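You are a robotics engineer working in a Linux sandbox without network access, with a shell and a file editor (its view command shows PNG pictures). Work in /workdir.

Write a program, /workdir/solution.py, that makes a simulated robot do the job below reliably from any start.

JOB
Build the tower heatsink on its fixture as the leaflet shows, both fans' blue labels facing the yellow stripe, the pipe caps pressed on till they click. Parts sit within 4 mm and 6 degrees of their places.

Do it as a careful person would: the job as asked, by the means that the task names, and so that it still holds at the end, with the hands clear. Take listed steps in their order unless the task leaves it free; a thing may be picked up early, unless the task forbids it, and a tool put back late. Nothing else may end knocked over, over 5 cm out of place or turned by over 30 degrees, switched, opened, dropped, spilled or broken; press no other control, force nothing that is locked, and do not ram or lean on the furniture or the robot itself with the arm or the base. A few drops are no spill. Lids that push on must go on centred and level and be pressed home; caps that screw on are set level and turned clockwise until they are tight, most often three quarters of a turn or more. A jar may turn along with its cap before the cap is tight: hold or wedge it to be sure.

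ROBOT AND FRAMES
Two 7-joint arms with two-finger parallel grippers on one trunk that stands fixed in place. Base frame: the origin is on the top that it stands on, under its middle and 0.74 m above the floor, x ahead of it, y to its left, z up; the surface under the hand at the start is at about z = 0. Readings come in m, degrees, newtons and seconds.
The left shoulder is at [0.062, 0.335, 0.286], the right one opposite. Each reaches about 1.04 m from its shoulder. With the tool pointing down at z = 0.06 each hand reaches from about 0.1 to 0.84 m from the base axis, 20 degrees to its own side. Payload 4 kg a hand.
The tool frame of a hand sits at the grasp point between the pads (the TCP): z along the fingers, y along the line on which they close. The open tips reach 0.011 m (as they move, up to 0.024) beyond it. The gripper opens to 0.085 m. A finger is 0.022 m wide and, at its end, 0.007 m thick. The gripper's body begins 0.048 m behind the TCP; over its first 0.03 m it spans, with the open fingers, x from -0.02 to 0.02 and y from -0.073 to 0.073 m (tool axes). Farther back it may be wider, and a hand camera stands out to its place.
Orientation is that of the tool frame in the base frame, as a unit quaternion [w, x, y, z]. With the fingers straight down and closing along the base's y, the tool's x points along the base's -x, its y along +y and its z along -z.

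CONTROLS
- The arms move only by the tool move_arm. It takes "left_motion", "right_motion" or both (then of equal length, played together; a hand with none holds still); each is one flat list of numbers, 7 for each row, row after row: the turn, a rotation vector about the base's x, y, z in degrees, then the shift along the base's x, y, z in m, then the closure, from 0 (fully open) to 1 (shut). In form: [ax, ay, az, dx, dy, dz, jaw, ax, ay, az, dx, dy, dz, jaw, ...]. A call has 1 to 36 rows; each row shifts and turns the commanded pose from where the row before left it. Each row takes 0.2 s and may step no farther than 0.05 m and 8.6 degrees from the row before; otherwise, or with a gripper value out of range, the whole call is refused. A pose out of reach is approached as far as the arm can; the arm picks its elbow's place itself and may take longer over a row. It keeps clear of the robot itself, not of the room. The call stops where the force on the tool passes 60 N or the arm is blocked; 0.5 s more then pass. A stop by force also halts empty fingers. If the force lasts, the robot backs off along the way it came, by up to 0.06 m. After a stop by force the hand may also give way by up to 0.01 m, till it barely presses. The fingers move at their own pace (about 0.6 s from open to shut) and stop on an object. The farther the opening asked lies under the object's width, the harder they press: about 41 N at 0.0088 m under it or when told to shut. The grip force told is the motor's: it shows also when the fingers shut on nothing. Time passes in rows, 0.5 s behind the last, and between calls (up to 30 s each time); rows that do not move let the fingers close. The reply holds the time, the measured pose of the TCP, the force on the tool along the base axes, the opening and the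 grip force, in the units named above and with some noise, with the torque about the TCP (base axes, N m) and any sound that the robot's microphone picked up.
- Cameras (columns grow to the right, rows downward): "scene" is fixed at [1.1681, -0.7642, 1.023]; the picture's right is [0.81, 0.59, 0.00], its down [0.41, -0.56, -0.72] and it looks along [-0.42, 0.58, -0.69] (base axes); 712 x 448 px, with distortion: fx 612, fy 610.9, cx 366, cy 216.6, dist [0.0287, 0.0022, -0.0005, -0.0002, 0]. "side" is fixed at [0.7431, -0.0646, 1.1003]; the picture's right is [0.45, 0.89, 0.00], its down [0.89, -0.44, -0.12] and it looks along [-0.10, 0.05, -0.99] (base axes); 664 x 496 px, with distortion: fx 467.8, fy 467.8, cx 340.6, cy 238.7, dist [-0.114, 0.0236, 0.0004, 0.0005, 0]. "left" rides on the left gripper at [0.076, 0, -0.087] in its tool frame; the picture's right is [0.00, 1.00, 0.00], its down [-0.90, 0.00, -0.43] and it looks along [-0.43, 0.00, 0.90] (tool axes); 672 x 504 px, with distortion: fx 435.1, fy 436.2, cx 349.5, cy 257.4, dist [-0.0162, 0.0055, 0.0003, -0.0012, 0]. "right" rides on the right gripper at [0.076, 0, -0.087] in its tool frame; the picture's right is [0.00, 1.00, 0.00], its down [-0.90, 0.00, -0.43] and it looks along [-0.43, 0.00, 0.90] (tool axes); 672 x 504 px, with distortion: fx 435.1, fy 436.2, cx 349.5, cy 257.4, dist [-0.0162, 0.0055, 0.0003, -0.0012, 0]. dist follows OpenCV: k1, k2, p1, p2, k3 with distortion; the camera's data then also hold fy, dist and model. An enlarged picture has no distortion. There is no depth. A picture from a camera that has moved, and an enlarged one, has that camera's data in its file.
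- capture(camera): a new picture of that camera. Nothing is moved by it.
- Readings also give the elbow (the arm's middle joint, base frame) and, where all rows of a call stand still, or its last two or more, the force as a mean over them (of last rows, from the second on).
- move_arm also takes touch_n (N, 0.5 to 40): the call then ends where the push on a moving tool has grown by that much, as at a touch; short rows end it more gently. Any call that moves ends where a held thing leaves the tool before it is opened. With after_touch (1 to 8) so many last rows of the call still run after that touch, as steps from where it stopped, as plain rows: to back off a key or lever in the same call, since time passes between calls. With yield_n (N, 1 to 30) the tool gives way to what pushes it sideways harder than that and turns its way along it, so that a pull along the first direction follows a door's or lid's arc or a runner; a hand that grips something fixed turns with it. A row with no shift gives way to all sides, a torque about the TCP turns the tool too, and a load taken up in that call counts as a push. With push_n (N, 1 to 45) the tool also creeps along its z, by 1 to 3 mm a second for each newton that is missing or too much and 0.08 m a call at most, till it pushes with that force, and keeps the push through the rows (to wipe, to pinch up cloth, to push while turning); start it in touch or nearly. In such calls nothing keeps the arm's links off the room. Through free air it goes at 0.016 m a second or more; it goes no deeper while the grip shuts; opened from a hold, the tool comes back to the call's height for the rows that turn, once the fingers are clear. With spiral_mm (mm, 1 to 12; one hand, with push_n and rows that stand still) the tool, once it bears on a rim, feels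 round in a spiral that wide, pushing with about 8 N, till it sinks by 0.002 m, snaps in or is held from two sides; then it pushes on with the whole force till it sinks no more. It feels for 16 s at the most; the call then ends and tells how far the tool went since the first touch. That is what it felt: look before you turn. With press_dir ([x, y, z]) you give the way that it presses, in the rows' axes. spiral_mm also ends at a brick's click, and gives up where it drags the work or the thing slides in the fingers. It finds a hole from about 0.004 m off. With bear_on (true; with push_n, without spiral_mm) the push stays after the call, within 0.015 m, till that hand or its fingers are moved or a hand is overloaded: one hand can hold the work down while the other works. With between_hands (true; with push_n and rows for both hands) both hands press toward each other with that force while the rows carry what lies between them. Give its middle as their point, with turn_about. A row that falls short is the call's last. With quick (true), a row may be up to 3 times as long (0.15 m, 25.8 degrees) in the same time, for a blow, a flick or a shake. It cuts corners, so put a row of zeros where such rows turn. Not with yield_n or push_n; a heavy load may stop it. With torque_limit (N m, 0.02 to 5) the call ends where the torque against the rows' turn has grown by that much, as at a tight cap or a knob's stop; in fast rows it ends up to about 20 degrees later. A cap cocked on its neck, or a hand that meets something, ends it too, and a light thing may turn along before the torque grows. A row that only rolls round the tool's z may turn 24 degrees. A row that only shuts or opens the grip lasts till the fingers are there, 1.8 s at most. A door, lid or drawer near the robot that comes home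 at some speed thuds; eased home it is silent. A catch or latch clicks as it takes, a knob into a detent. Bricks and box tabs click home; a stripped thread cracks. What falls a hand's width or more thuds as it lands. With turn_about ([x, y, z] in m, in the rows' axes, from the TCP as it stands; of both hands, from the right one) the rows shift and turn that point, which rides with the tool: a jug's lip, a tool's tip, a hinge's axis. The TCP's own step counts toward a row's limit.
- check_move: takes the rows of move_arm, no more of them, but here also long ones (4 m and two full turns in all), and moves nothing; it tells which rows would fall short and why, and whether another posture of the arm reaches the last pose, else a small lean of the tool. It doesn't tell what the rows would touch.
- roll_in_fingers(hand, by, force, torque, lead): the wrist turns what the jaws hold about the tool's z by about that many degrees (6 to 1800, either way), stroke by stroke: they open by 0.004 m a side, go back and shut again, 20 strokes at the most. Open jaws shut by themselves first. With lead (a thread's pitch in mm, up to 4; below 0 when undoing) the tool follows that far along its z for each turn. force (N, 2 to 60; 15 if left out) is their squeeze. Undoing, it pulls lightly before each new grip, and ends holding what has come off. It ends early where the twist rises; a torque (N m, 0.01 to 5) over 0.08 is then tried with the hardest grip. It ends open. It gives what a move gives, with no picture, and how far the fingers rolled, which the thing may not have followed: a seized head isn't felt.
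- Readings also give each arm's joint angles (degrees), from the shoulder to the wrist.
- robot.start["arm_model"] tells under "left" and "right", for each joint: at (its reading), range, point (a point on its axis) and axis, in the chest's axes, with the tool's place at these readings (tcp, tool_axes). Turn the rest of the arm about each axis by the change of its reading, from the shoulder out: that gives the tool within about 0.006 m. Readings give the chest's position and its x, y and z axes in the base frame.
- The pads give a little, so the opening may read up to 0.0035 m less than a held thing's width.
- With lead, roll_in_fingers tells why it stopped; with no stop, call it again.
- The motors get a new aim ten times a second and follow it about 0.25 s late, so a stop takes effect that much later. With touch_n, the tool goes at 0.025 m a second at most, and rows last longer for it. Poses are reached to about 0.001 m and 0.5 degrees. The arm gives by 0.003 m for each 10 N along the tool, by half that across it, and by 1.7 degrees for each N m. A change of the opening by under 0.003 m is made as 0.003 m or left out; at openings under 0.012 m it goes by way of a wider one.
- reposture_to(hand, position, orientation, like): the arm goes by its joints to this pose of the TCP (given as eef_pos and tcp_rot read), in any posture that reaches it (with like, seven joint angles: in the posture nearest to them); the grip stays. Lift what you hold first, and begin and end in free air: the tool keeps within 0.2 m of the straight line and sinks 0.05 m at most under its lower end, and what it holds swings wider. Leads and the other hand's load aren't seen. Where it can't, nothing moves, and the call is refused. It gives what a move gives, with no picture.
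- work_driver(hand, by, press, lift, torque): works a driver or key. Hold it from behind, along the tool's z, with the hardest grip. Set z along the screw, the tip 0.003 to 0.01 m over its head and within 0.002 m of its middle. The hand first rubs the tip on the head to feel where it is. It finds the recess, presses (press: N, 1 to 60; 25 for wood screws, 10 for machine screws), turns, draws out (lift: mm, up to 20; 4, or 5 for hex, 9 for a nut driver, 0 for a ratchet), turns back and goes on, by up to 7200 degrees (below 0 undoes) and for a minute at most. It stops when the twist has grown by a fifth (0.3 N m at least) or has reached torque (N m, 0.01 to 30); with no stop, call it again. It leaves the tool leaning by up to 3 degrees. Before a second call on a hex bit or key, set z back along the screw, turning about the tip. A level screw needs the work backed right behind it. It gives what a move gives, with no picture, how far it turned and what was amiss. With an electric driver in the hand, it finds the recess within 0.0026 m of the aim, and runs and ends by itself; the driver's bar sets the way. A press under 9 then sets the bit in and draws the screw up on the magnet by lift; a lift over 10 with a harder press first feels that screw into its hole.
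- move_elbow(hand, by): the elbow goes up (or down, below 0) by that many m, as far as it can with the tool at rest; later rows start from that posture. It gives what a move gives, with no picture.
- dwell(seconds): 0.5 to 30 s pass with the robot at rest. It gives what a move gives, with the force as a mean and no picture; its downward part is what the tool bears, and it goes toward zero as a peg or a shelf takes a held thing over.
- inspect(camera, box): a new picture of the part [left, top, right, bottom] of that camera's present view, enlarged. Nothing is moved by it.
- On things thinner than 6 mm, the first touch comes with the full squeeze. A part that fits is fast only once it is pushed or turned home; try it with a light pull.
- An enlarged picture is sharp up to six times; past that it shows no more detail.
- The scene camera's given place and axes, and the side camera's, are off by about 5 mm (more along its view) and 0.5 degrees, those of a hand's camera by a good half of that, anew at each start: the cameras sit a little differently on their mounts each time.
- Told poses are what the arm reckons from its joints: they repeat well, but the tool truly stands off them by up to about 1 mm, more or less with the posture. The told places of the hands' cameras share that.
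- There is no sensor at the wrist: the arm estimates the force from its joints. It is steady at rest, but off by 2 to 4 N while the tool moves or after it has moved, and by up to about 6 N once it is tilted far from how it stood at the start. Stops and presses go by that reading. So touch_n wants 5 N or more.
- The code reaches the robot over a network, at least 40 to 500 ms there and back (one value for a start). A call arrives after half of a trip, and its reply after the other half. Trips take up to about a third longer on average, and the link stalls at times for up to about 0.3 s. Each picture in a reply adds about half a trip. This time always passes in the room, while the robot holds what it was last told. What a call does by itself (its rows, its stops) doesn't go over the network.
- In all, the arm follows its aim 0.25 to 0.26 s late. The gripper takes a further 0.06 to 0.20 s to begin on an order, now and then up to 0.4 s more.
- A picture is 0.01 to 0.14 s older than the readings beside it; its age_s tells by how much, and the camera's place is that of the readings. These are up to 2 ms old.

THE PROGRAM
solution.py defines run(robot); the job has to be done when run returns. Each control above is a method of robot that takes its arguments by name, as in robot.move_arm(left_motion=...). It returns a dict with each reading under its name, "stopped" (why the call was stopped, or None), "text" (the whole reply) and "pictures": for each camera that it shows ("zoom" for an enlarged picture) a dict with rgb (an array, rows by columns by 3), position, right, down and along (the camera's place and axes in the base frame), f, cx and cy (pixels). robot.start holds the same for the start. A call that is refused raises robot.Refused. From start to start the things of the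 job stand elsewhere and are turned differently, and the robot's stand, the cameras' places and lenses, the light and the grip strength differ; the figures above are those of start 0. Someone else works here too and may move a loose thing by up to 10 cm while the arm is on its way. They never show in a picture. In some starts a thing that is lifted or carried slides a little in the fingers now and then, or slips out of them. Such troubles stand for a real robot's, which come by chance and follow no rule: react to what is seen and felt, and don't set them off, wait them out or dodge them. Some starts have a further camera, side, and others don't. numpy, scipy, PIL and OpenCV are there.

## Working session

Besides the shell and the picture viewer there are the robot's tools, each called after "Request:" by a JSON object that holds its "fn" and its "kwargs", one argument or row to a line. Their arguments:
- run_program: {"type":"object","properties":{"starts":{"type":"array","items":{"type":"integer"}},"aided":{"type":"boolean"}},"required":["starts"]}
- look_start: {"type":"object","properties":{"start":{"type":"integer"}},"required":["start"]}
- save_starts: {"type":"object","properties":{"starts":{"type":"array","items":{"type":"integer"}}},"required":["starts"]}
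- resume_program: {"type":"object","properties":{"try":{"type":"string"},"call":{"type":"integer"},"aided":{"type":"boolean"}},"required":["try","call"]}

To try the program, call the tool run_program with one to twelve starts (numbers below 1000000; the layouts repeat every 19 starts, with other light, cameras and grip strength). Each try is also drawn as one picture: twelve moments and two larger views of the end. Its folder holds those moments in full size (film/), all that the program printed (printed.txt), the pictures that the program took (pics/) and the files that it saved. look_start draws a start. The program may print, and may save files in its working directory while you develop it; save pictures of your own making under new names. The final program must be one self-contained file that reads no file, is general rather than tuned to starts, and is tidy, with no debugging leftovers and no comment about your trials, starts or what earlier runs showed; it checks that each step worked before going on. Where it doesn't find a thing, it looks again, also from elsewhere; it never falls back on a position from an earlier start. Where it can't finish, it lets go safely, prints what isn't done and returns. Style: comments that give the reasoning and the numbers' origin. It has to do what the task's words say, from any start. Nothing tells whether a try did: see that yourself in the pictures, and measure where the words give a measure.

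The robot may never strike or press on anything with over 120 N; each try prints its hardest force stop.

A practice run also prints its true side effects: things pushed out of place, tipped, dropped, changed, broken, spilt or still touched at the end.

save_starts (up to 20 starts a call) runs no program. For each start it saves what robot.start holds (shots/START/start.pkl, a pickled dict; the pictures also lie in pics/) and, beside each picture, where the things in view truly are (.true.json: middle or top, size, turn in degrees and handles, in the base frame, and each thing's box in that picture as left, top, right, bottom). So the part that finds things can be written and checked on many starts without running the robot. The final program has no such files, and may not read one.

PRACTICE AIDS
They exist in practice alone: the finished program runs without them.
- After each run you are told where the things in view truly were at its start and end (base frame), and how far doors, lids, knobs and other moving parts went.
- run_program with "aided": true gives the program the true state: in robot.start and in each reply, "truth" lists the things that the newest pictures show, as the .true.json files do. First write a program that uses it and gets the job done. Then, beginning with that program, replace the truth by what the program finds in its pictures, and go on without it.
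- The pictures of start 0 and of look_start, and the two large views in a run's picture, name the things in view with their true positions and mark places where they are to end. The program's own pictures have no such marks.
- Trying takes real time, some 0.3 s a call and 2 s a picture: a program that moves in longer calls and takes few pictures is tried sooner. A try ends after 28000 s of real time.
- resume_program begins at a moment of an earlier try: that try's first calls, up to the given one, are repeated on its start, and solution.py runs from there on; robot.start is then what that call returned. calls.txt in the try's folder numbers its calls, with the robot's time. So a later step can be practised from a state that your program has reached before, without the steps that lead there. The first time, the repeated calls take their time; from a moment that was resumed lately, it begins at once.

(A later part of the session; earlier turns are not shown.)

Request:
{"fn": "run_program", "kwargs": {
  "starts": [166,171,172,173,174,175,176,177,178,179,180,181]
}}

```text
start 166: the program ran to its end; ended at 1175 s after 509 calls; force stops 0; side effects: none; picture: runs/093_start166/film.png
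truly, at the start (base frame, m): base block middle [0.585, -0.195, 0.018], turned 90.0 degrees; spring bracket middle [0.51, -0.195, 0.021], turned 90.0 degrees; fan cradle middle [0.395, -0.19, 0.021], turned 90.0 degrees; tower fan middle [0.57, 0.35, 0.046], turned 90.0 degrees; tower fan middle [0.485, 0.35, 0.046], turned 90.0 degrees; fin pack middle [0.581, 0.19, 0.013], turned 90.0 degrees; fin pack middle [0.507, 0.19, 0.013], turned 90.0 degrees; fin pack middle [0.433, 0.19, 0.013], turned 90.0 degrees; fin pack middle [0.359, 0.19, 0.013], turned 90.0 degrees; fin pack middle [0.385, 0.35, 0.013], turned 90.0 degrees; top cover middle [0.41, -0.35, 0.015], turned 90.0 degrees; short heat pipe middle [0.52, -0.41, 0.082], turned 90.0 degrees; short heat pipe middle [0.52, -0.37, 0.082], turned 90.0 degrees; short heat pipe middle [0.52, -0.33, 0.082], turned 90.0 degrees; short heat pipe middle [0.52, -0.29, 0.082], turned 90.0 degrees; pipe cap middle [0.585, -0.41, 0.017], turned 90.0 degrees
truly, at the end (base frame, m): base block middle [0.5, 0.001, 0.03], turned 90.0 degrees; spring bracket middle [0.501, 0.001, 0.049], turned 90.0 degrees; fan cradle middle [0.5, 0.001, 0.06], turned 90.0 degrees; tower fan middle [0.536, 0.001, 0.102], turned 90.0 degrees; tower fan middle [0.465, 0.001, 0.102], turned 90.0 degrees; fin pack middle [0.5, 0.001, 0.079], turned 90.0 degrees; fin pack middle [0.5, 0.001, 0.135], turned 90.0 degrees; fin pack middle [0.5, 0.001, 0.121], turned 90.0 degrees; fin pack middle [0.5, 0.001, 0.093], turned 90.0 degrees; fin pack middle [0.5, 0.001, 0.107], turned 90.0 degrees; top cover middle [0.5, 0.002, 0.145], turned 90.0 degrees; short heat pipe middle [0.5, -0.01, 0.098], turned 90.0 degrees; short heat pipe middle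 [0.501, -0.032, 0.098], turned 90.0 degrees; short heat pipe middle [0.5, 0.034, 0.098], turned 90.0 degrees; short heat pipe middle [0.5, 0.012, 0.098], turned 90.0 degrees; pipe cap middle [0.5, 0.034, 0.166], turned 90.0 degrees
The heatsink is built.

start 171: the program ran to its end; ended at 1476 s after 612 calls; force stops 0; side effects: none; picture: runs/093_start171/film.png
truly, at the start (base frame, m): base block middle [0.635, -0.195, 0.018], turned 90.0 degrees; spring bracket middle [0.56, -0.195, 0.021], turned 90.0 degrees; fan cradle middle [0.445, -0.19, 0.021], turned 90.0 degrees; tower fan middle [0.635, 0.378, 0.046], turned 91.0 degrees; tower fan middle [0.55, 0.377, 0.046], turned 91.0 degrees; fin pack middle [0.648, 0.218, 0.013], turned 91.0 degrees; fin pack middle [0.574, 0.217, 0.013], turned 91.0 degrees; fin pack middle [0.5, 0.216, 0.013], turned 91.0 degrees; fin pack middle [0.426, 0.215, 0.013], turned 91.0 degrees; fin pack middle [0.45, 0.375, 0.013], turned 91.0 degrees; top cover middle [0.46, -0.35, 0.015], turned 90.0 degrees; short heat pipe middle [0.57, -0.41, 0.082], turned 90.0 degrees; short heat pipe middle [0.57, -0.37, 0.082], turned 90.0 degrees; short heat pipe middle [0.57, -0.33, 0.082], turned 90.0 degrees; short heat pipe middle [0.57, -0.29, 0.082], turned 90.0 degrees; pipe cap middle [0.635, -0.41, 0.017], turned 90.0 degrees
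truly, at the end (base frame, m): base block middle [0.55, 0.0, 0.03], turned 90.0 degrees; spring bracket middle [0.55, 0.001, 0.049], turned 90.0 degrees; fan cradle middle [0.55, 0.0, 0.06], turned 91.0 degrees; tower fan middle [0.585, 0.001, 0.102], turned 91.0 degrees; tower fan middle [0.515, 0.001, 0.102], turned 91.0 degrees; fin pack middle [0.55, 0.0, 0.135], turned 91.0 degrees; fin pack middle [0.55, 0.001, 0.079], turned 91.0 degrees; fin pack middle [0.55, 0.001, 0.107], turned 91.0 degrees; fin pack middle [0.55, 0.001, 0.121], turned 91.0 degrees; fin pack middle [0.55, 0.0, 0.093], turned 91.0 degrees; top cover middle [0.55, 0.0, 0.145], turned 91.0 degrees; short heat pipe middle [0.55, -0.033, 0.098], turned 101.0 degrees; short heat pipe middle [0.55, -0.011, 0.098], turned 101.0 degrees; short heat pipe middle [0.55, 0.034, 0.098], turned 101.0 degrees; short heat pipe middle [0.55, 0.012, 0.098], turned 101.0 degrees; pipe cap middle [0.55, -0.033, 0.166], turned -141.0 degrees
Setback: the pipe cap had to be set down for a better grip
The heatsink is built.

start 172: the program ran to its end; ended at 1604 s after 621 calls; force stops 0; side effects: none; picture: runs/093_start172/film.png
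truly, at the start (base frame, m): base block middle [0.585, -0.245, 0.018], turned 90.0 degrees; spring bracket middle [0.51, -0.245, 0.021], turned 90.0 degrees; fan cradle middle [0.395, -0.24, 0.021], turned 90.0 degrees; tower fan middle [0.585, 0.333, 0.046], turned 92.0 degrees; tower fan middle [0.501, 0.329, 0.046], turned 92.0 degrees; fin pack middle [0.603, 0.173, 0.013], turned 92.0 degrees; fin pack middle [0.529, 0.17, 0.013], turned 92.0 degrees; fin pack middle [0.455, 0.167, 0.013], turned 92.0 degrees; fin pack middle [0.381, 0.164, 0.013], turned 92.0 degrees; fin pack middle [0.401, 0.325, 0.013], turned 92.0 degrees; top cover middle [0.41, -0.4, 0.015], turned 90.0 degrees; short heat pipe middle [0.52, -0.46, 0.082], turned 90.0 degrees; short heat pipe middle [0.52, -0.42, 0.082], turned 90.0 degrees; short heat pipe middle [0.52, -0.38, 0.082], turned 90.0 degrees; short heat pipe middle [0.52, -0.34, 0.082], turned 90.0 degrees; pipe cap middle [0.585, -0.46, 0.017], turned 90.0 degrees
truly, at the end (base frame, m): base block middle [0.5, -0.05, 0.03], turned 89.0 degrees; spring bracket middle [0.5, -0.05, 0.049], turned 90.0 degrees; fan cradle middle [0.499, -0.051, 0.06], turned 90.0 degrees; tower fan middle [0.585, 0.333, 0.046], turned 92.0 degrees; tower fan middle [0.501, 0.329, 0.046], turned 92.0 degrees; fin pack middle [0.782, 0.23, -0.718], turned -28.0 degrees; fin pack middle [0.499, -0.051, 0.079], turned 90.0 degrees; fin pack middle [0.5, -0.051, 0.093], turned 90.0 degrees; fin pack middle [0.5, -0.051, 0.107], turned 90.0 degrees; fin pack middle [0.5, -0.051, 0.121], turned 90.0 degrees; top cover middle [0.41, -0.4, 0.015], turned 90.0 degrees; short heat pipe middle [0.5, -0.084, 0.098], turned 101.0 degrees; short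 heat pipe middle [0.5, -0.018, 0.098], turned 101.0 degrees; short heat pipe middle [0.5, -0.04, 0.098], turned 79.0 degrees; short heat pipe middle [0.5, -0.062, 0.098], turned 101.0 degrees; pipe cap middle [0.585, -0.46, 0.017], turned 90.0 degrees
Setback: the fin pack slipped out of the fingers
Setback: the fin pack slipped out of the fingers
Not finished: no loose fin pack was found that could be taken.  Not built in: fin pack, fan, fan, top cover, pipe cap, pipe cap, pipe cap, pipe cap

start 173: the program ran to its end; ended at 2396 s after 861 calls; force stops 0; side effects: none; picture: runs/093_start173/film.png
truly, at the start (base frame, m): base block middle [0.585, -0.245, 0.018], turned 90.0 degrees; spring bracket middle [0.51, -0.245, 0.021], turned 90.0 degrees; fan cradle middle [0.395, -0.24, 0.021], turned 90.0 degrees; tower fan middle [0.57, 0.3, 0.046], turned 90.0 degrees; tower fan middle [0.485, 0.3, 0.046], turned 90.0 degrees; fin pack middle [0.581, 0.14, 0.013], turned 90.0 degrees; fin pack middle [0.507, 0.14, 0.013], turned 90.0 degrees; fin pack middle [0.433, 0.14, 0.013], turned 90.0 degrees; fin pack middle [0.359, 0.14, 0.013], turned 90.0 degrees; fin pack middle [0.385, 0.3, 0.013], turned 90.0 degrees; top cover middle [0.41, -0.4, 0.015], turned 90.0 degrees; short heat pipe middle [0.52, -0.46, 0.082], turned 90.0 degrees; short heat pipe middle [0.52, -0.42, 0.082], turned 90.0 degrees; short heat pipe middle [0.52, -0.38, 0.082], turned 90.0 degrees; short heat pipe middle [0.52, -0.34, 0.082], turned 90.0 degrees; pipe cap middle [0.585, -0.46, 0.017], turned 90.0 degrees
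truly, at the end (base frame, m): base block middle [0.5, -0.05, 0.03], turned 89.0 degrees; spring bracket middle [0.5, -0.05, 0.049], turned 89.0 degrees; fan cradle middle [0.5, -0.05, 0.06], turned 90.0 degrees; tower fan middle [0.536, -0.051, 0.102], turned 90.0 degrees; tower fan middle [0.466, -0.05, 0.102], turned 90.0 degrees; fin pack middle [0.5, -0.05, 0.121], turned 90.0 degrees; fin pack middle [0.5, -0.05, 0.079], turned 90.0 degrees; fin pack middle [0.5, -0.05, 0.107], turned 90.0 degrees; fin pack middle [0.5, -0.05, 0.093], turned 90.0 degrees; fin pack middle [0.5, -0.05, 0.135], turned 90.0 degrees; top cover middle [0.5, -0.05, 0.145], turned -90.0 degrees; short heat pipe middle [0.5, -0.061, 0.098], turned 101.0 degrees; short heat pipe middle [0.5, -0.083, 0.098], turned 101.0 degrees; short heat pipe middle [0.5, -0.017, 0.098], turned 101.0 degrees; short heat pipe middle [0.5, -0.039, 0.098], turned 101.0 degrees; pipe cap middle [0.5, -0.061, 0.166], turned 79.0 degrees
Setback: the top cover slipped out of the fingers
Setback: the right arm was held up (out of reach)
Setback: the right arm was held up (out of reach)
Setback: the top cover had to be set down for a better grip
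The heatsink is built.

start 174: the program ran to its end; ended at 1235 s after 522 calls; force stops 0; side effects: none; picture: runs/093_start174/film.png
truly, at the start (base frame, m): base block middle [0.635, -0.195, 0.018], turned 90.0 degrees; spring bracket middle [0.56, -0.195, 0.021], turned 90.0 degrees; fan cradle middle [0.445, -0.19, 0.021], turned 90.0 degrees; tower fan middle [0.62, 0.35, 0.046], turned 90.0 degrees; tower fan middle [0.535, 0.35, 0.046], turned 90.0 degrees; fin pack middle [0.631, 0.19, 0.013], turned 90.0 degrees; fin pack middle [0.557, 0.19, 0.013], turned 90.0 degrees; fin pack middle [0.483, 0.19, 0.013], turned 90.0 degrees; fin pack middle [0.409, 0.19, 0.013], turned 90.0 degrees; fin pack middle [0.435, 0.35, 0.013], turned 90.0 degrees; top cover middle [0.46, -0.35, 0.015], turned 90.0 degrees; short heat pipe middle [0.57, -0.41, 0.082], turned 90.0 degrees; short heat pipe middle [0.57, -0.37, 0.082], turned 90.0 degrees; short heat pipe middle [0.57, -0.33, 0.082], turned 90.0 degrees; short heat pipe middle [0.57, -0.29, 0.082], turned 90.0 degrees; pipe cap middle [0.635, -0.41, 0.017], turned 90.0 degrees
truly, at the end (base frame, m): base block middle [0.55, 0.001, 0.03], turned 90.0 degrees; spring bracket middle [0.549, 0.001, 0.049], turned 90.0 degrees; fan cradle middle [0.55, 0.001, 0.06], turned 90.0 degrees; tower fan middle [0.585, 0.001, 0.102], turned 90.0 degrees; tower fan middle [0.515, 0.0, 0.102], turned 90.0 degrees; fin pack middle [0.55, 0.001, 0.121], turned 90.0 degrees; fin pack middle [0.55, 0.001, 0.079], turned 90.0 degrees; fin pack middle [0.55, 0.001, 0.135], turned 90.0 degrees; fin pack middle [0.55, 0.001, 0.093], turned 90.0 degrees; fin pack middle [0.55, 0.001, 0.107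], turned 90.0 degrees; top cover middle [0.55, 0.001, 0.145], turned 90.0 degrees; short heat pipe middle [0.55, -0.01, 0.098], turned 101.0 degrees; short heat pipe middle [0.55, -0.032, 0.098], turned 102.0 degrees; short heat pipe middle [0.55, 0.034, 0.098], turned 101.0 degrees; short heat pipe middle [0.55, 0.012, 0.098], turned 101.0 degrees; pipe cap middle [0.55, -0.032, 0.166], turned 90.0 degrees
Setback: the fan slipped out of the fingers
The heatsink is built.

start 175: the program ran to its end; ended at 1138 s after 507 calls; force stops 0; side effects: none; picture: runs/093_start175/film.png
truly, at the start (base frame, m): base block middle [0.635, -0.195, 0.018], turned 90.0 degrees; spring bracket middle [0.56, -0.195, 0.021], turned 90.0 degrees; fan cradle middle [0.445, -0.19, 0.021], turned 90.0 degrees; tower fan middle [0.623, 0.372, 0.046], turned 88.0 degrees; tower fan middle [0.538, 0.374, 0.046], turned 88.0 degrees; fin pack middle [0.63, 0.212, 0.013], turned 88.0 degrees; fin pack middle [0.556, 0.214, 0.013], turned 88.0 degrees; fin pack middle [0.482, 0.216, 0.013], turned 88.0 degrees; fin pack middle [0.408, 0.218, 0.013], turned 88.0 degrees; fin pack middle [0.438, 0.377, 0.013], turned 88.0 degrees; top cover middle [0.46, -0.35, 0.015], turned 90.0 degrees; short heat pipe middle [0.57, -0.41, 0.082], turned 90.0 degrees; short heat pipe middle [0.57, -0.37, 0.082], turned 90.0 degrees; short heat pipe middle [0.57, -0.33, 0.082], turned 90.0 degrees; short heat pipe middle [0.57, -0.29, 0.082], turned 90.0 degrees; pipe cap middle [0.635, -0.41, 0.017], turned 90.0 degrees
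truly, at the end (base frame, m): base block middle [0.55, 0.001, 0.03], turned 90.0 degrees; spring bracket middle [0.55, 0.0, 0.049], turned 91.0 degrees; fan cradle middle [0.55, 0.0, 0.06], turned 90.0 degrees; tower fan middle [0.585, 0.001, 0.102], turned 90.0 degrees; tower fan middle [0.515, 0.0, 0.102], turned 90.0 degrees; fin pack middle [0.55, -0.001, 0.135], turned 90.0 degrees; fin pack middle [0.55, 0.0, 0.079], turned 90.0 degrees; fin pack middle [0.55, 0.0, 0.121], turned 90.0 degrees; fin pack middle [0.55, 0.0, 0.093], turned 90.0 degrees; fin pack middle [0.55, 0.0, 0.107], turned 90.0 degrees; top cover middle [0.55, -0.001, 0.145], turned 90.0 degrees; short heat pipe middle [0.55, -0.011, 0.098], turned 102.0 degrees; short heat pipe middle [0.55, -0.033, 0.098], turned 101.0 degrees; short heat pipe middle [0.55, 0.033, 0.098], turned 101.0 degrees; short heat pipe middle [0.55, 0.011, 0.098], turned 102.0 degrees; pipe cap middle [0.55, -0.034, 0.166], turned 90.0 degrees
The heatsink is built.

start 176: the program ran to its end; ended at 1282 s after 526 calls; force stops 0; side effects: none; picture: runs/093_start176/film.png
truly, at the start (base frame, m): base block middle [0.585, -0.245, 0.018], turned 90.0 degrees; spring bracket middle [0.51, -0.245, 0.021], turned 90.0 degrees; fan cradle middle [0.395, -0.24, 0.021], turned 90.0 degrees; tower fan middle [0.571, 0.315, 0.046], turned 90.0 degrees; tower fan middle [0.486, 0.315, 0.046], turned 90.0 degrees; fin pack middle [0.583, 0.155, 0.013], turned 90.0 degrees; fin pack middle [0.509, 0.155, 0.013], turned 90.0 degrees; fin pack middle [0.435, 0.154, 0.013], turned 90.0 degrees; fin pack middle [0.361, 0.154, 0.013], turned 90.0 degrees; fin pack middle [0.386, 0.314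, 0.013], turned 90.0 degrees; top cover middle [0.41, -0.4, 0.015], turned 90.0 degrees; short heat pipe middle [0.52, -0.46, 0.082], turned 90.0 degrees; short heat pipe middle [0.52, -0.42, 0.082], turned 90.0 degrees; short heat pipe middle [0.52, -0.38, 0.082], turned 90.0 degrees; short heat pipe middle [0.52, -0.34, 0.082], turned 90.0 degrees; pipe cap middle [0.585, -0.46, 0.017], turned 90.0 degrees
truly, at the end (base frame, m): base block middle [0.5, -0.05, 0.03], turned 90.0 degrees; spring bracket middle [0.501, -0.05, 0.049], turned 90.0 degrees; fan cradle middle [0.5, -0.05, 0.06], turned 90.0 degrees; tower fan middle [0.535, -0.049, 0.102], turned 90.0 degrees; tower fan middle [0.465, -0.05, 0.102], turned 90.0 degrees; fin pack middle [0.5, -0.05, 0.135], turned 90.0 degrees; fin pack middle [0.5, -0.05, 0.079], turned 90.0 degrees; fin pack middle [0.5, -0.05, 0.121], turned 90.0 degrees; fin pack middle [0.5, -0.05, 0.107], turned 90.0 degrees; fin pack middle [0.5, -0.05, 0.093], turned 90.0 degrees; top cover middle [0.5, -0.05, 0.145], turned 90.0 degrees; short heat pipe middle [0.501, -0.083, 0.098], turned 102.0 degrees; short heat pipe middle [0.5, -0.061, 0.098], turned 102.0 degrees; short heat pipe middle [0.5, -0.017, 0.098], turned 102.0 degrees; short heat pipe middle [0.5, -0.039, 0.098], turned 102.0 degrees; pipe cap middle [0.5, -0.083, 0.166], turned 90.0 degrees
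The heatsink is built.

start 177: the program ran to its end; ended at 1144 s after 496 calls; force stops 0; side effects: none; picture: runs/093_start177/film.png
truly, at the start (base frame, m): base block middle [0.585, -0.195, 0.018], turned 90.0 degrees; spring bracket middle [0.51, -0.195, 0.021], turned 90.0 degrees; fan cradle middle [0.395, -0.19, 0.021], turned 90.0 degrees; tower fan middle [0.57, 0.35, 0.046], turned 90.0 degrees; tower fan middle [0.485, 0.35, 0.046], turned 90.0 degrees; fin pack middle [0.581, 0.19, 0.013], turned 90.0 degrees; fin pack middle [0.507, 0.19, 0.013], turned 90.0 degrees; fin pack middle [0.433, 0.19, 0.013], turned 90.0 degrees; fin pack middle [0.359, 0.19, 0.013], turned 90.0 degrees; fin pack middle [0.385, 0.35, 0.013], turned 90.0 degrees; top cover middle [0.41, -0.35, 0.015], turned 90.0 degrees; short heat pipe middle [0.52, -0.41, 0.082], turned 90.0 degrees; short heat pipe middle [0.52, -0.37, 0.082], turned 90.0 degrees; short heat pipe middle [0.52, -0.33, 0.082], turned 90.0 degrees; short heat pipe middle [0.52, -0.29, 0.082], turned 90.0 degrees; pipe cap middle [0.585, -0.41, 0.017], turned 90.0 degrees
truly, at the end (base frame, m): base block middle [0.5, 0.0, 0.03], turned 90.0 degrees; spring bracket middle [0.499, 0.0, 0.049], turned 90.0 degrees; fan cradle middle [0.5, 0.0, 0.06], turned 90.0 degrees; tower fan middle [0.465, 0.0, 0.102], turned 90.0 degrees; tower fan middle [0.535, 0.001, 0.102], turned 90.0 degrees; fin pack middle [0.5, 0.0, 0.135], turned 90.0 degrees; fin pack middle [0.5, 0.0, 0.107], turned 90.0 degrees; fin pack middle [0.499, 0.0, 0.121], turned 90.0 degrees; fin pack middle [0.5, 0.0, 0.079], turned 90.0 degrees; fin pack middle [0.5, 0.0, 0.093], turned 90.0 degrees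; top cover middle [0.5, 0.0, 0.145], turned 90.0 degrees; short heat pipe middle [0.5, -0.011, 0.098], turned 101.0 degrees; short heat pipe middle [0.5, -0.033, 0.098], turned 101.0 degrees; short heat pipe middle [0.5, 0.033, 0.098], turned 101.0 degrees; short heat pipe middle [0.5, 0.011, 0.098], turned 101.0 degrees; pipe cap middle [0.5, -0.033, 0.166], turned 90.0 degrees
The heatsink is built.

start 178: the program ran to its end; ended at 1157 s after 540 calls; force stops 0; side effects: none; picture: runs/093_start178/film.png
truly, at the start (base frame, m): base block middle [0.635, -0.195, 0.018], turned 90.0 degrees; spring bracket middle [0.56, -0.195, 0.021], turned 90.0 degrees; fan cradle middle [0.445, -0.19, 0.021], turned 90.0 degrees; tower fan middle [0.62, 0.362, 0.046], turned 89.0 degrees; tower fan middle [0.535, 0.363, 0.046], turned 89.0 degrees; fin pack middle [0.629, 0.202, 0.013], turned 89.0 degrees; fin pack middle [0.555, 0.203, 0.013], turned 89.0 degrees; fin pack middle [0.481, 0.204, 0.013], turned 89.0 degrees; fin pack middle [0.407, 0.205, 0.013], turned 89.0 degrees; fin pack middle [0.435, 0.365, 0.013], turned 89.0 degrees; top cover middle [0.46, -0.35, 0.015], turned 90.0 degrees; short heat pipe middle [0.57, -0.41, 0.082], turned 90.0 degrees; short heat pipe middle [0.57, -0.37, 0.082], turned 90.0 degrees; short heat pipe middle [0.57, -0.33, 0.082], turned 90.0 degrees; short heat pipe middle [0.57, -0.29, 0.082], turned 90.0 degrees; pipe cap middle [0.635, -0.41, 0.017], turned 90.0 degrees
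truly, at the end (base frame, m): base block middle [0.55, 0.0, 0.03], turned 90.0 degrees; spring bracket middle [0.551, 0.0, 0.049], turned 90.0 degrees; fan cradle middle [0.551, 0.0, 0.06], turned 90.0 degrees; tower fan middle [0.586, 0.0, 0.102], turned 90.0 degrees; tower fan middle [0.516, 0.001, 0.102], turned 90.0 degrees; fin pack middle [0.551, 0.0, 0.107], turned 90.0 degrees; fin pack middle [0.551, 0.0, 0.121], turned 90.0 degrees; fin pack middle [0.551, 0.0, 0.135], turned 90.0 degrees; fin pack middle [0.551, 0.0, 0.079], turned 90.0 degrees; fin pack middle [0.551, 0.0, 0.093], turned 90.0 degrees; top cover middle [0.551, 0.0, 0.145], turned 90.0 degrees; short heat pipe middle [0.55, -0.033, 0.098], turned 101.0 degrees; short heat pipe middle [0.55, 0.033, 0.098], turned 102.0 degrees; short heat pipe middle [0.55, 0.011, 0.098], turned 101.0 degrees; short heat pipe middle [0.55, -0.011, 0.098], turned 101.0 degrees; pipe cap middle [0.55, 0.011, 0.166], turned 90.0 degrees
Setback: the right arm was held up (out of reach)
Setback: the right arm was held up (out of reach)
Setback: the right arm was held up (out of reach)
Setback: the right arm was held up (out of reach)
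The heatsink is built.

start 179: the program ran to its end; ended at 1153 s after 534 calls; force stops 0; side effects: none; picture: runs/093_start179/film.png
truly, at the start (base frame, m): base block middle [0.585, -0.245, 0.018], turned 90.0 degrees; spring bracket middle [0.51, -0.245, 0.021], turned 90.0 degrees; fan cradle middle [0.395, -0.24, 0.021], turned 90.0 degrees; tower fan middle [0.57, 0.31, 0.046], turned 90.0 degrees; tower fan middle [0.485, 0.31, 0.046], turned 90.0 degrees; fin pack middle [0.581, 0.15, 0.013], turned 90.0 degrees; fin pack middle [0.507, 0.15, 0.013], turned 90.0 degrees; fin pack middle [0.433, 0.15, 0.013], turned 90.0 degrees; fin pack middle [0.359, 0.15, 0.013], turned 90.0 degrees; fin pack middle [0.385, 0.31, 0.013], turned 90.0 degrees; top cover middle [0.41, -0.4, 0.015], turned 90.0 degrees; short heat pipe middle [0.52, -0.46, 0.082], turned 90.0 degrees; short heat pipe middle [0.52, -0.42, 0.082], turned 90.0 degrees; short heat pipe middle [0.52, -0.38, 0.082], turned 90.0 degrees; short heat pipe middle [0.52, -0.34, 0.082], turned 90.0 degrees; pipe cap middle [0.585, -0.46, 0.017], turned 90.0 degrees
truly, at the end (base frame, m): base block middle [0.501, -0.05, 0.03], turned 90.0 degrees; spring bracket middle [0.501, -0.05, 0.049], turned 90.0 degrees; fan cradle middle [0.5, -0.051, 0.06], turned 90.0 degrees; tower fan middle [0.535, -0.051, 0.102], turned 90.0 degrees; tower fan middle [0.465, -0.051, 0.102], turned 90.0 degrees; fin pack middle [0.5, -0.051, 0.135], turned 91.0 degrees; fin pack middle [0.5, -0.05, 0.107], turned 90.0 degrees; fin pack middle [0.5, -0.051, 0.121], turned 90.0 degrees; fin pack middle [0.5, -0.05, 0.079], turned 90.0 degrees; fin pack middle [0.5, -0.05, 0.093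], turned 90.0 degrees; top cover middle [0.5, -0.051, 0.145], turned 90.0 degrees; short heat pipe middle [0.5, -0.061, 0.098], turned 101.0 degrees; short heat pipe middle [0.5, -0.083, 0.098], turned 101.0 degrees; short heat pipe middle [0.5, -0.017, 0.098], turned 101.0 degrees; short heat pipe middle [0.5, -0.039, 0.098], turned 102.0 degrees; pipe cap middle [0.5, -0.017, 0.166], turned 90.0 degrees
Setback: the fin pack slipped out of the fingers
Setback: the fin pack slipped out of the fingers
The heatsink is built.

start 180: the program ran to its end; ended at 1081 s after 509 calls; force stops 0; side effects: none; picture: runs/093_start180/film.png
truly, at the start (base frame, m): base block middle [0.585, -0.195, 0.018], turned 90.0 degrees; spring bracket middle [0.51, -0.195, 0.021], turned 90.0 degrees; fan cradle middle [0.395, -0.19, 0.021], turned 90.0 degrees; tower fan middle [0.57, 0.35, 0.046], turned 90.0 degrees; tower fan middle [0.485, 0.35, 0.046], turned 90.0 degrees; fin pack middle [0.581, 0.19, 0.013], turned 90.0 degrees; fin pack middle [0.507, 0.19, 0.013], turned 90.0 degrees; fin pack middle [0.433, 0.19, 0.013], turned 90.0 degrees; fin pack middle [0.359, 0.19, 0.013], turned 90.0 degrees; fin pack middle [0.385, 0.35, 0.013], turned 90.0 degrees; top cover middle [0.41, -0.35, 0.015], turned 90.0 degrees; short heat pipe middle [0.52, -0.41, 0.082], turned 90.0 degrees; short heat pipe middle [0.52, -0.37, 0.082], turned 90.0 degrees; short heat pipe middle [0.52, -0.33, 0.082], turned 90.0 degrees; short heat pipe middle [0.52, -0.29, 0.082], turned 90.0 degrees; pipe cap middle [0.585, -0.41, 0.017], turned 90.0 degrees
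truly, at the end (base frame, m): base block middle [0.5, 0.001, 0.03], turned 90.0 degrees; spring bracket middle [0.5, 0.001, 0.049], turned 90.0 degrees; fan cradle middle [0.5, 0.0, 0.06], turned 90.0 degrees; tower fan middle [0.535, 0.001, 0.102], turned 90.0 degrees; tower fan middle [0.465, 0.001, 0.102], turned 90.0 degrees; fin pack middle [0.5, 0.0, 0.121], turned 90.0 degrees; fin pack middle [0.5, 0.001, 0.107], turned 90.0 degrees; fin pack middle [0.5, 0.0, 0.135], turned 90.0 degrees; fin pack middle [0.5, 0.0, 0.093], turned 90.0 degrees; fin pack middle [0.5, 0.0, 0.079], turned 90.0 degrees; top cover middle [0.5, 0.001, 0.145], turned 90.0 degrees; short heat pipe middle [0.5, -0.033, 0.098], turned 101.0 degrees; short heat pipe middle [0.5, -0.011, 0.098], turned 101.0 degrees; short heat pipe middle [0.5, 0.034, 0.098], turned 101.0 degrees; short heat pipe middle [0.5, 0.011, 0.098], turned 101.0 degrees; pipe cap middle [0.5, -0.011, 0.166], turned 90.0 degrees
The heatsink is built.

start 181: the program ran to its end; ended at 1099 s after 515 calls; force stops 0; side effects: none; picture: runs/093_start181/film.png
truly, at the start (base frame, m): base block middle [0.585, -0.195, 0.018], turned 90.0 degrees; spring bracket middle [0.51, -0.195, 0.021], turned 90.0 degrees; fan cradle middle [0.395, -0.19, 0.021], turned 90.0 degrees; tower fan middle [0.57, 0.35, 0.046], turned 90.0 degrees; tower fan middle [0.485, 0.35, 0.046], turned 90.0 degrees; fin pack middle [0.581, 0.19, 0.013], turned 90.0 degrees; fin pack middle [0.507, 0.19, 0.013], turned 90.0 degrees; fin pack middle [0.433, 0.19, 0.013], turned 90.0 degrees; fin pack middle [0.359, 0.19, 0.013], turned 90.0 degrees; fin pack middle [0.385, 0.35, 0.013], turned 90.0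 degrees; top cover middle [0.41, -0.35, 0.015], turned 90.0 degrees; short heat pipe middle [0.52, -0.41, 0.082], turned 90.0 degrees; short heat pipe middle [0.52, -0.37, 0.082], turned 90.0 degrees; short heat pipe middle [0.52, -0.33, 0.082], turned 90.0 degrees; short heat pipe middle [0.52, -0.29, 0.082], turned 90.0 degrees; pipe cap middle [0.585, -0.41, 0.017], turned 90.0 degrees
truly, at the end (base frame, m): base block middle [0.5, 0.0, 0.03], turned 90.0 degrees; spring bracket middle [0.501, 0.0, 0.049], turned 89.0 degrees; fan cradle middle [0.5, -0.001, 0.06], turned 89.0 degrees; tower fan middle [0.535, -0.001, 0.102], turned 89.0 degrees; tower fan middle [0.465, 0.0, 0.102], turned 89.0 degrees; fin pack middle [0.5, -0.001, 0.121], turned 89.0 degrees; fin pack middle [0.5, -0.001, 0.079], turned 89.0 degrees; fin pack middle [0.5, -0.001, 0.135], turned 89.0 degrees; fin pack middle [0.5, -0.001, 0.093], turned 89.0 degrees; fin pack middle [0.5, -0.001, 0.107], turned 89.0 degrees; top cover middle [0.5, -0.001, 0.145], turned 89.0 degrees; short heat pipe middle [0.501, 0.032, 0.098], turned 102.0 degrees; short heat pipe middle [0.5, 0.01, 0.098], turned 102.0 degrees; short heat pipe middle [0.499, -0.034, 0.098], turned 101.0 degrees; short heat pipe middle [0.5, -0.012, 0.098], turned 101.0 degrees; pipe cap middle [0.498, -0.035, 0.166], turned 90.0 degrees
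The heatsink is built.
```

```bash
cd /workdir && cmp solution.py old/final_093.py && echo same && ls runs | tail -15 && ls runs/093_start178 | head && cat runs/093_start178/printed.txt
```

```text
same
090_start166
091_start160
092_start160
093_start166
093_start171
093_start172
093_start173
093_start174
093_start175
093_start176
093_start177
093_start178
093_start179
093_start180
093_start181
calls.txt
film
film.png
pics
printed.txt
solution.py
Setback: the right arm was held up (out of reach)
Setback: the right arm was held up (out of reach)
Setback: the right arm was held up (out of reach)
Setback: the right arm was held up (out of reach)
The heatsink is built.
```

```bash
cd /workdir && cat dev/p5_*.py
```

```text
# ------------------------------------------------------------------ moving a hand

CROSSING = 0.195        # the tallest things, the tower's pipes, end at 0.174 m; all crosses above this


class Trouble(Exception):
    """Something did not work; the text tells what."""


class Setback(Trouble):
    """A trouble after which the step can be begun again."""


class Load:
    """A part in the fingers.  held: its pose in the tool's frame; origin: where it was taken from;
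    hang: how far it can reach below the TCP."""

    def __init__(self, kind, grip, held, origin):
        self.kind, self.grip, self.held, self.origin = kind, grip, held, origin
        self.hang = max(np.linalg.norm(apply(held, [0, 0, -kind.height])), 0.03)


class Hand:
    def __init__(self, robot, name):
        self.robot, self.name = robot, name
        self.side = 1 if name == "left" else -1
        self.inward = 180 - 90 * self.side          # the yaw with the camera toward the bench's middle
        self.shoulder = np.array([0.062, 0.335 * self.side])
        self.mount = np.eye(4)
        self.opening = OPEN
        self.load = None
        self.clicks = 0
        self.reply = robot.start
        self.aim = self.pose                        # where the rows sent so far should have put the tool
        self.yaw = 180                              # the tool's, counted on from the parked pose as the wrist winds

    def reading(self, name):
        return np.array(self.reply[f"{self.name}_{name}"], float)

    @property
    def pose(self):
        return pose(self.reading("eef_pos"), Rotation.from_quat(np.roll(self.reading("tcp_rot"), -1)).as_matrix())

    @property
    def width(self):
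        return float(self.reading("gripper_width"))

    def offset(self, target):
        """Distance (m) and angle (degrees) from the measured pose to a target."""
        gap = inverse(self.pose) @ target
        return np.linalg.norm(gap[:3, 3]), np.linalg.norm(turn_vector(gap[:3, :3]))

    def middle(self, target):
        """The yaw at which the wrist is in mid-range there: the camera is on the side away from the shoulder."""
        ahead, aside = target[:2, 3] - self.shoulder
        return 180 + np.degrees(np.arctan2(aside, ahead))

    def strained(self, target):
        """Whether the wrist would be within 20 degrees of its stop, which is at 175."""
        return abs(to_angles(target[:3, :3], self.middle(target))[2] - self.middle(target)) > 155

    @staticmethod
    def _rows(shift, first, last, step):
        swing = last - first
        count = max(np.linalg.norm(shift) / (step or 0.028), (np.linalg.norm(swing[:2]) + abs(swing[2])) / 5)
        shares = np.linspace(0, 1, max(1, int(np.ceil(count))) + 1)
        if step is None:        # eased at both ends; the fastest row is 1.5 times the mean one
            shares = shares ** 2 * (3 - 2 * shares)
        turns = [from_angles(first + swing * share) for share in shares]
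        return [[*turn_vector(turns[k + 1] @ turns[k].T), *shift * (shares[k + 1] - shares[k])]
                for k in range(len(shares) - 1)]

    def move(self, *targets, opening=None, step=None, rest=1, **options):
        """Goes straight through the targets, in even rows of `step` if that is given.
        Tells whether it got through without a stop."""
        if opening is not None:
            self.opening = min(opening, OPEN)
        distance, angle = self.offset(self.aim)
        if distance > 2 * MM or angle > 1:
            self.aim = self.pose
        rows = []
        first = to_angles(self.aim[:3, :3], self.yaw)
        for target in targets:
            last = to_angles(target[:3, :3], first[2])
            if abs(last[2] - first[2]) > 20:        # a larger turn goes round the way that keeps off the wrist's stop
                last = to_angles(target[:3, :3], self.middle(target))
            rows += self._rows(target[:3, 3] - self.aim[:3, 3], first, last, step)
            self.aim, first = target, last
        rows += [[0] * 6] * rest
        for sent in range(0, len(rows), 36):
            motion = [float(v) for row in rows[sent:sent + 36] for v in (*row, 1 - self.opening / OPEN)]
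            self.reply = self.robot.move_arm(**{f"{self.name}_motion": motion}, **options)
            log_move(self, options)  # dev
            sounds = self.reply["text"].partition("heard:")[2].partition("\n")[0]
            self.clicks += "snap" in sounds or "click" in sounds
            if self.reply["stopped"]:
                self.aim = self.pose
                break
        self.yaw = to_angles(self.pose[:3, :3], (self.yaw + first[2]) / 2)[2]       # it may have stopped on the way
        if self.load and (self.width < self.load.grip.width - 4 * MM or "left the tool" in str(self.reply["stopped"])):
            name, self.load = self.load.kind.name, None
            raise Setback(f"the {name} slipped out of the fingers")
        return not self.reply["stopped"]

    def go(self, *targets, **options):
        """A move through free air, which has to arrive."""
        through = self.move(*targets, **options)
        if through and self.offset(targets[-1])[0] > 0.005:       # as after a press, which leaves the aim too low
            through = self.move(targets[-1], rest=3)
        distance, angle = self.offset(targets[-1])
        if not through or distance > 0.01 or angle > 5:
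            raise Setback(f"the {self.name} arm was held up ({self.reply['stopped'] or 'out of reach'})")

    def nudge(self, shift, **options):
        """Adds a shift to whatever was asked last, also under load."""
        self.aim = self.pose
        return self.move(shifted(self.aim, shift), **options)

    def settle(self, target):
        """Goes to the target and makes up what a long move has left over.  The joints stick and slip
        by about 0.6 mm, so nothing finer is asked for, and only part of the gap is sent at a time."""
        self.go(target, rest=2)
        for _ in range(3):
            gap = target[:3, 3] - self.pose[:3, 3]
            if np.abs(gap[:2]).max() < 0.7 * MM and abs(gap[2]) < 1.2 * MM:
                break
            self.aim = shifted(target, -0.6 * gap)
            self.go(target)

    def travel(self, target, wary=False, **options):
        """Up, across above everything, and down to the target; if wary, feeling its way down."""
        joints = self.reading("joint angles")
        if not self.load and (abs(joints[0]) > 90 or joints[1] < -15 or abs(joints[2]) > 100):
            self.park()         # passing close to the shoulder has wound the arm up toward its stops
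        level = CROSSING + (self.load.hang if self.load else 0.03)
        wary = wary and target[2, 3] < level
        here, over = self.pose, shifted(target, Z * max(0, level - target[2, 3]))
        way = [shifted(here, Z * max(0, level - here[2, 3])), over]
        self.go(*way, *[target] * (not wary), rest=2, **options)
        if wary and self.feel(target, 5 * MM, 10, rest=2):
            raise Setback(f"the {self.name} hand met something on its way down")

    def reach(self, target, opening=OPEN):
        """Takes the empty hand to a pose, feeling its way once it is low; tells whether it got there."""
        try:
            distance, angle = self.offset(target)
            if distance > 0.11 or angle > 20 or target[2, 3] > CROSSING:
                self.travel(target, wary=True, opening=opening)
            else:
                self.feel(target, 5 * MM, 10, rest=2, opening=opening)
            distance, angle = self.offset(target)
            if distance < 0.01 and angle < 5 and not self.reply["stopped"]:
                return True
        except Setback as setback:
            print("Setback:", setback)
        self.withdraw(0, 0.04, step=0.01, rest=3)
        return False

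    def feel(self, target, step, force=7, rest=0, **options):
        """Goes to the target in rows of `step` until it feels a touch; tells whether it felt one."""
        return not self.move(target, step=step, rest=rest, touch_n=force, **options)

    def lower(self, depth, step, force=7):
        return self.feel(shifted(self.aim, -Z * depth), step, force)

    def rise(self, height, **options):
        self.go(shifted(self.pose, Z * height), **options)

    def withdraw(self, level, least=0.0, **options):
        """Takes the empty hand up to that level, or as near to it as the arm reaches."""
        self.move(shifted(self.pose, Z * max(least, level - self.pose[2, 3])), **options)

    def set_opening(self, opening):
        self.move(opening=opening, rest=4)

    def let_go(self):
        opening, self.load = self.load.grip.opening, None
        self.set_opening(opening)

    def park(self):
        """Aside and out of the other arm's way, elbow up and wrist in the middle of its range."""
        self.withdraw(0.35)
        self.reply = self.robot.reposture_to(
            hand=self.name, position=[0.45, 0.34 * self.side, 0.35], like=[0, 20, 0, 95, 0, 65, 0],
            orientation=[float(v) for v in np.roll(Rotation.from_matrix(attitude(180)).as_quat(), 1)])
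        self.aim, self.yaw = self.pose, 180

    def look(self, point=None, radius=0.0):
        """A picture of this hand's camera; with a point, enlarged to `radius` round it."""
        picture = None
        if point is not None:
            lens = self.robot.start["pictures"][self.name]
            local = apply(inverse(self.pose @ CAMERA @ self.mount), point)
            size = np.array(lens["rgb"].shape[1::-1])
            half = size / size[1] * radius * lens["f"] / local[2]
            if np.all(2 * half < size):
                centre = np.clip(local[:2] / local[2] * lens["f"] + [lens["cx"], lens["cy"]], half, size - half)
                box = [int(v) for v in (*(centre - half), *(centre + half))]
                picture = self.robot.inspect(camera=self.name, box=box)["pictures"]["zoom"]
        if picture is None:
            picture = self.robot.capture(camera=self.name)["pictures"][self.name]
        log_picture(self, picture)  # dev
        return View(picture, self.pose[:3, 3], self.mount, self.width)

    def look_from(self, point, rotation, distance, radius=1.0, aside=0.0):
        """A picture from that far in that attitude, or from as near to there as the hand gets."""
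        self.reach(facing(point + aside, rotation, distance))
        return self.look(point, radius)
```

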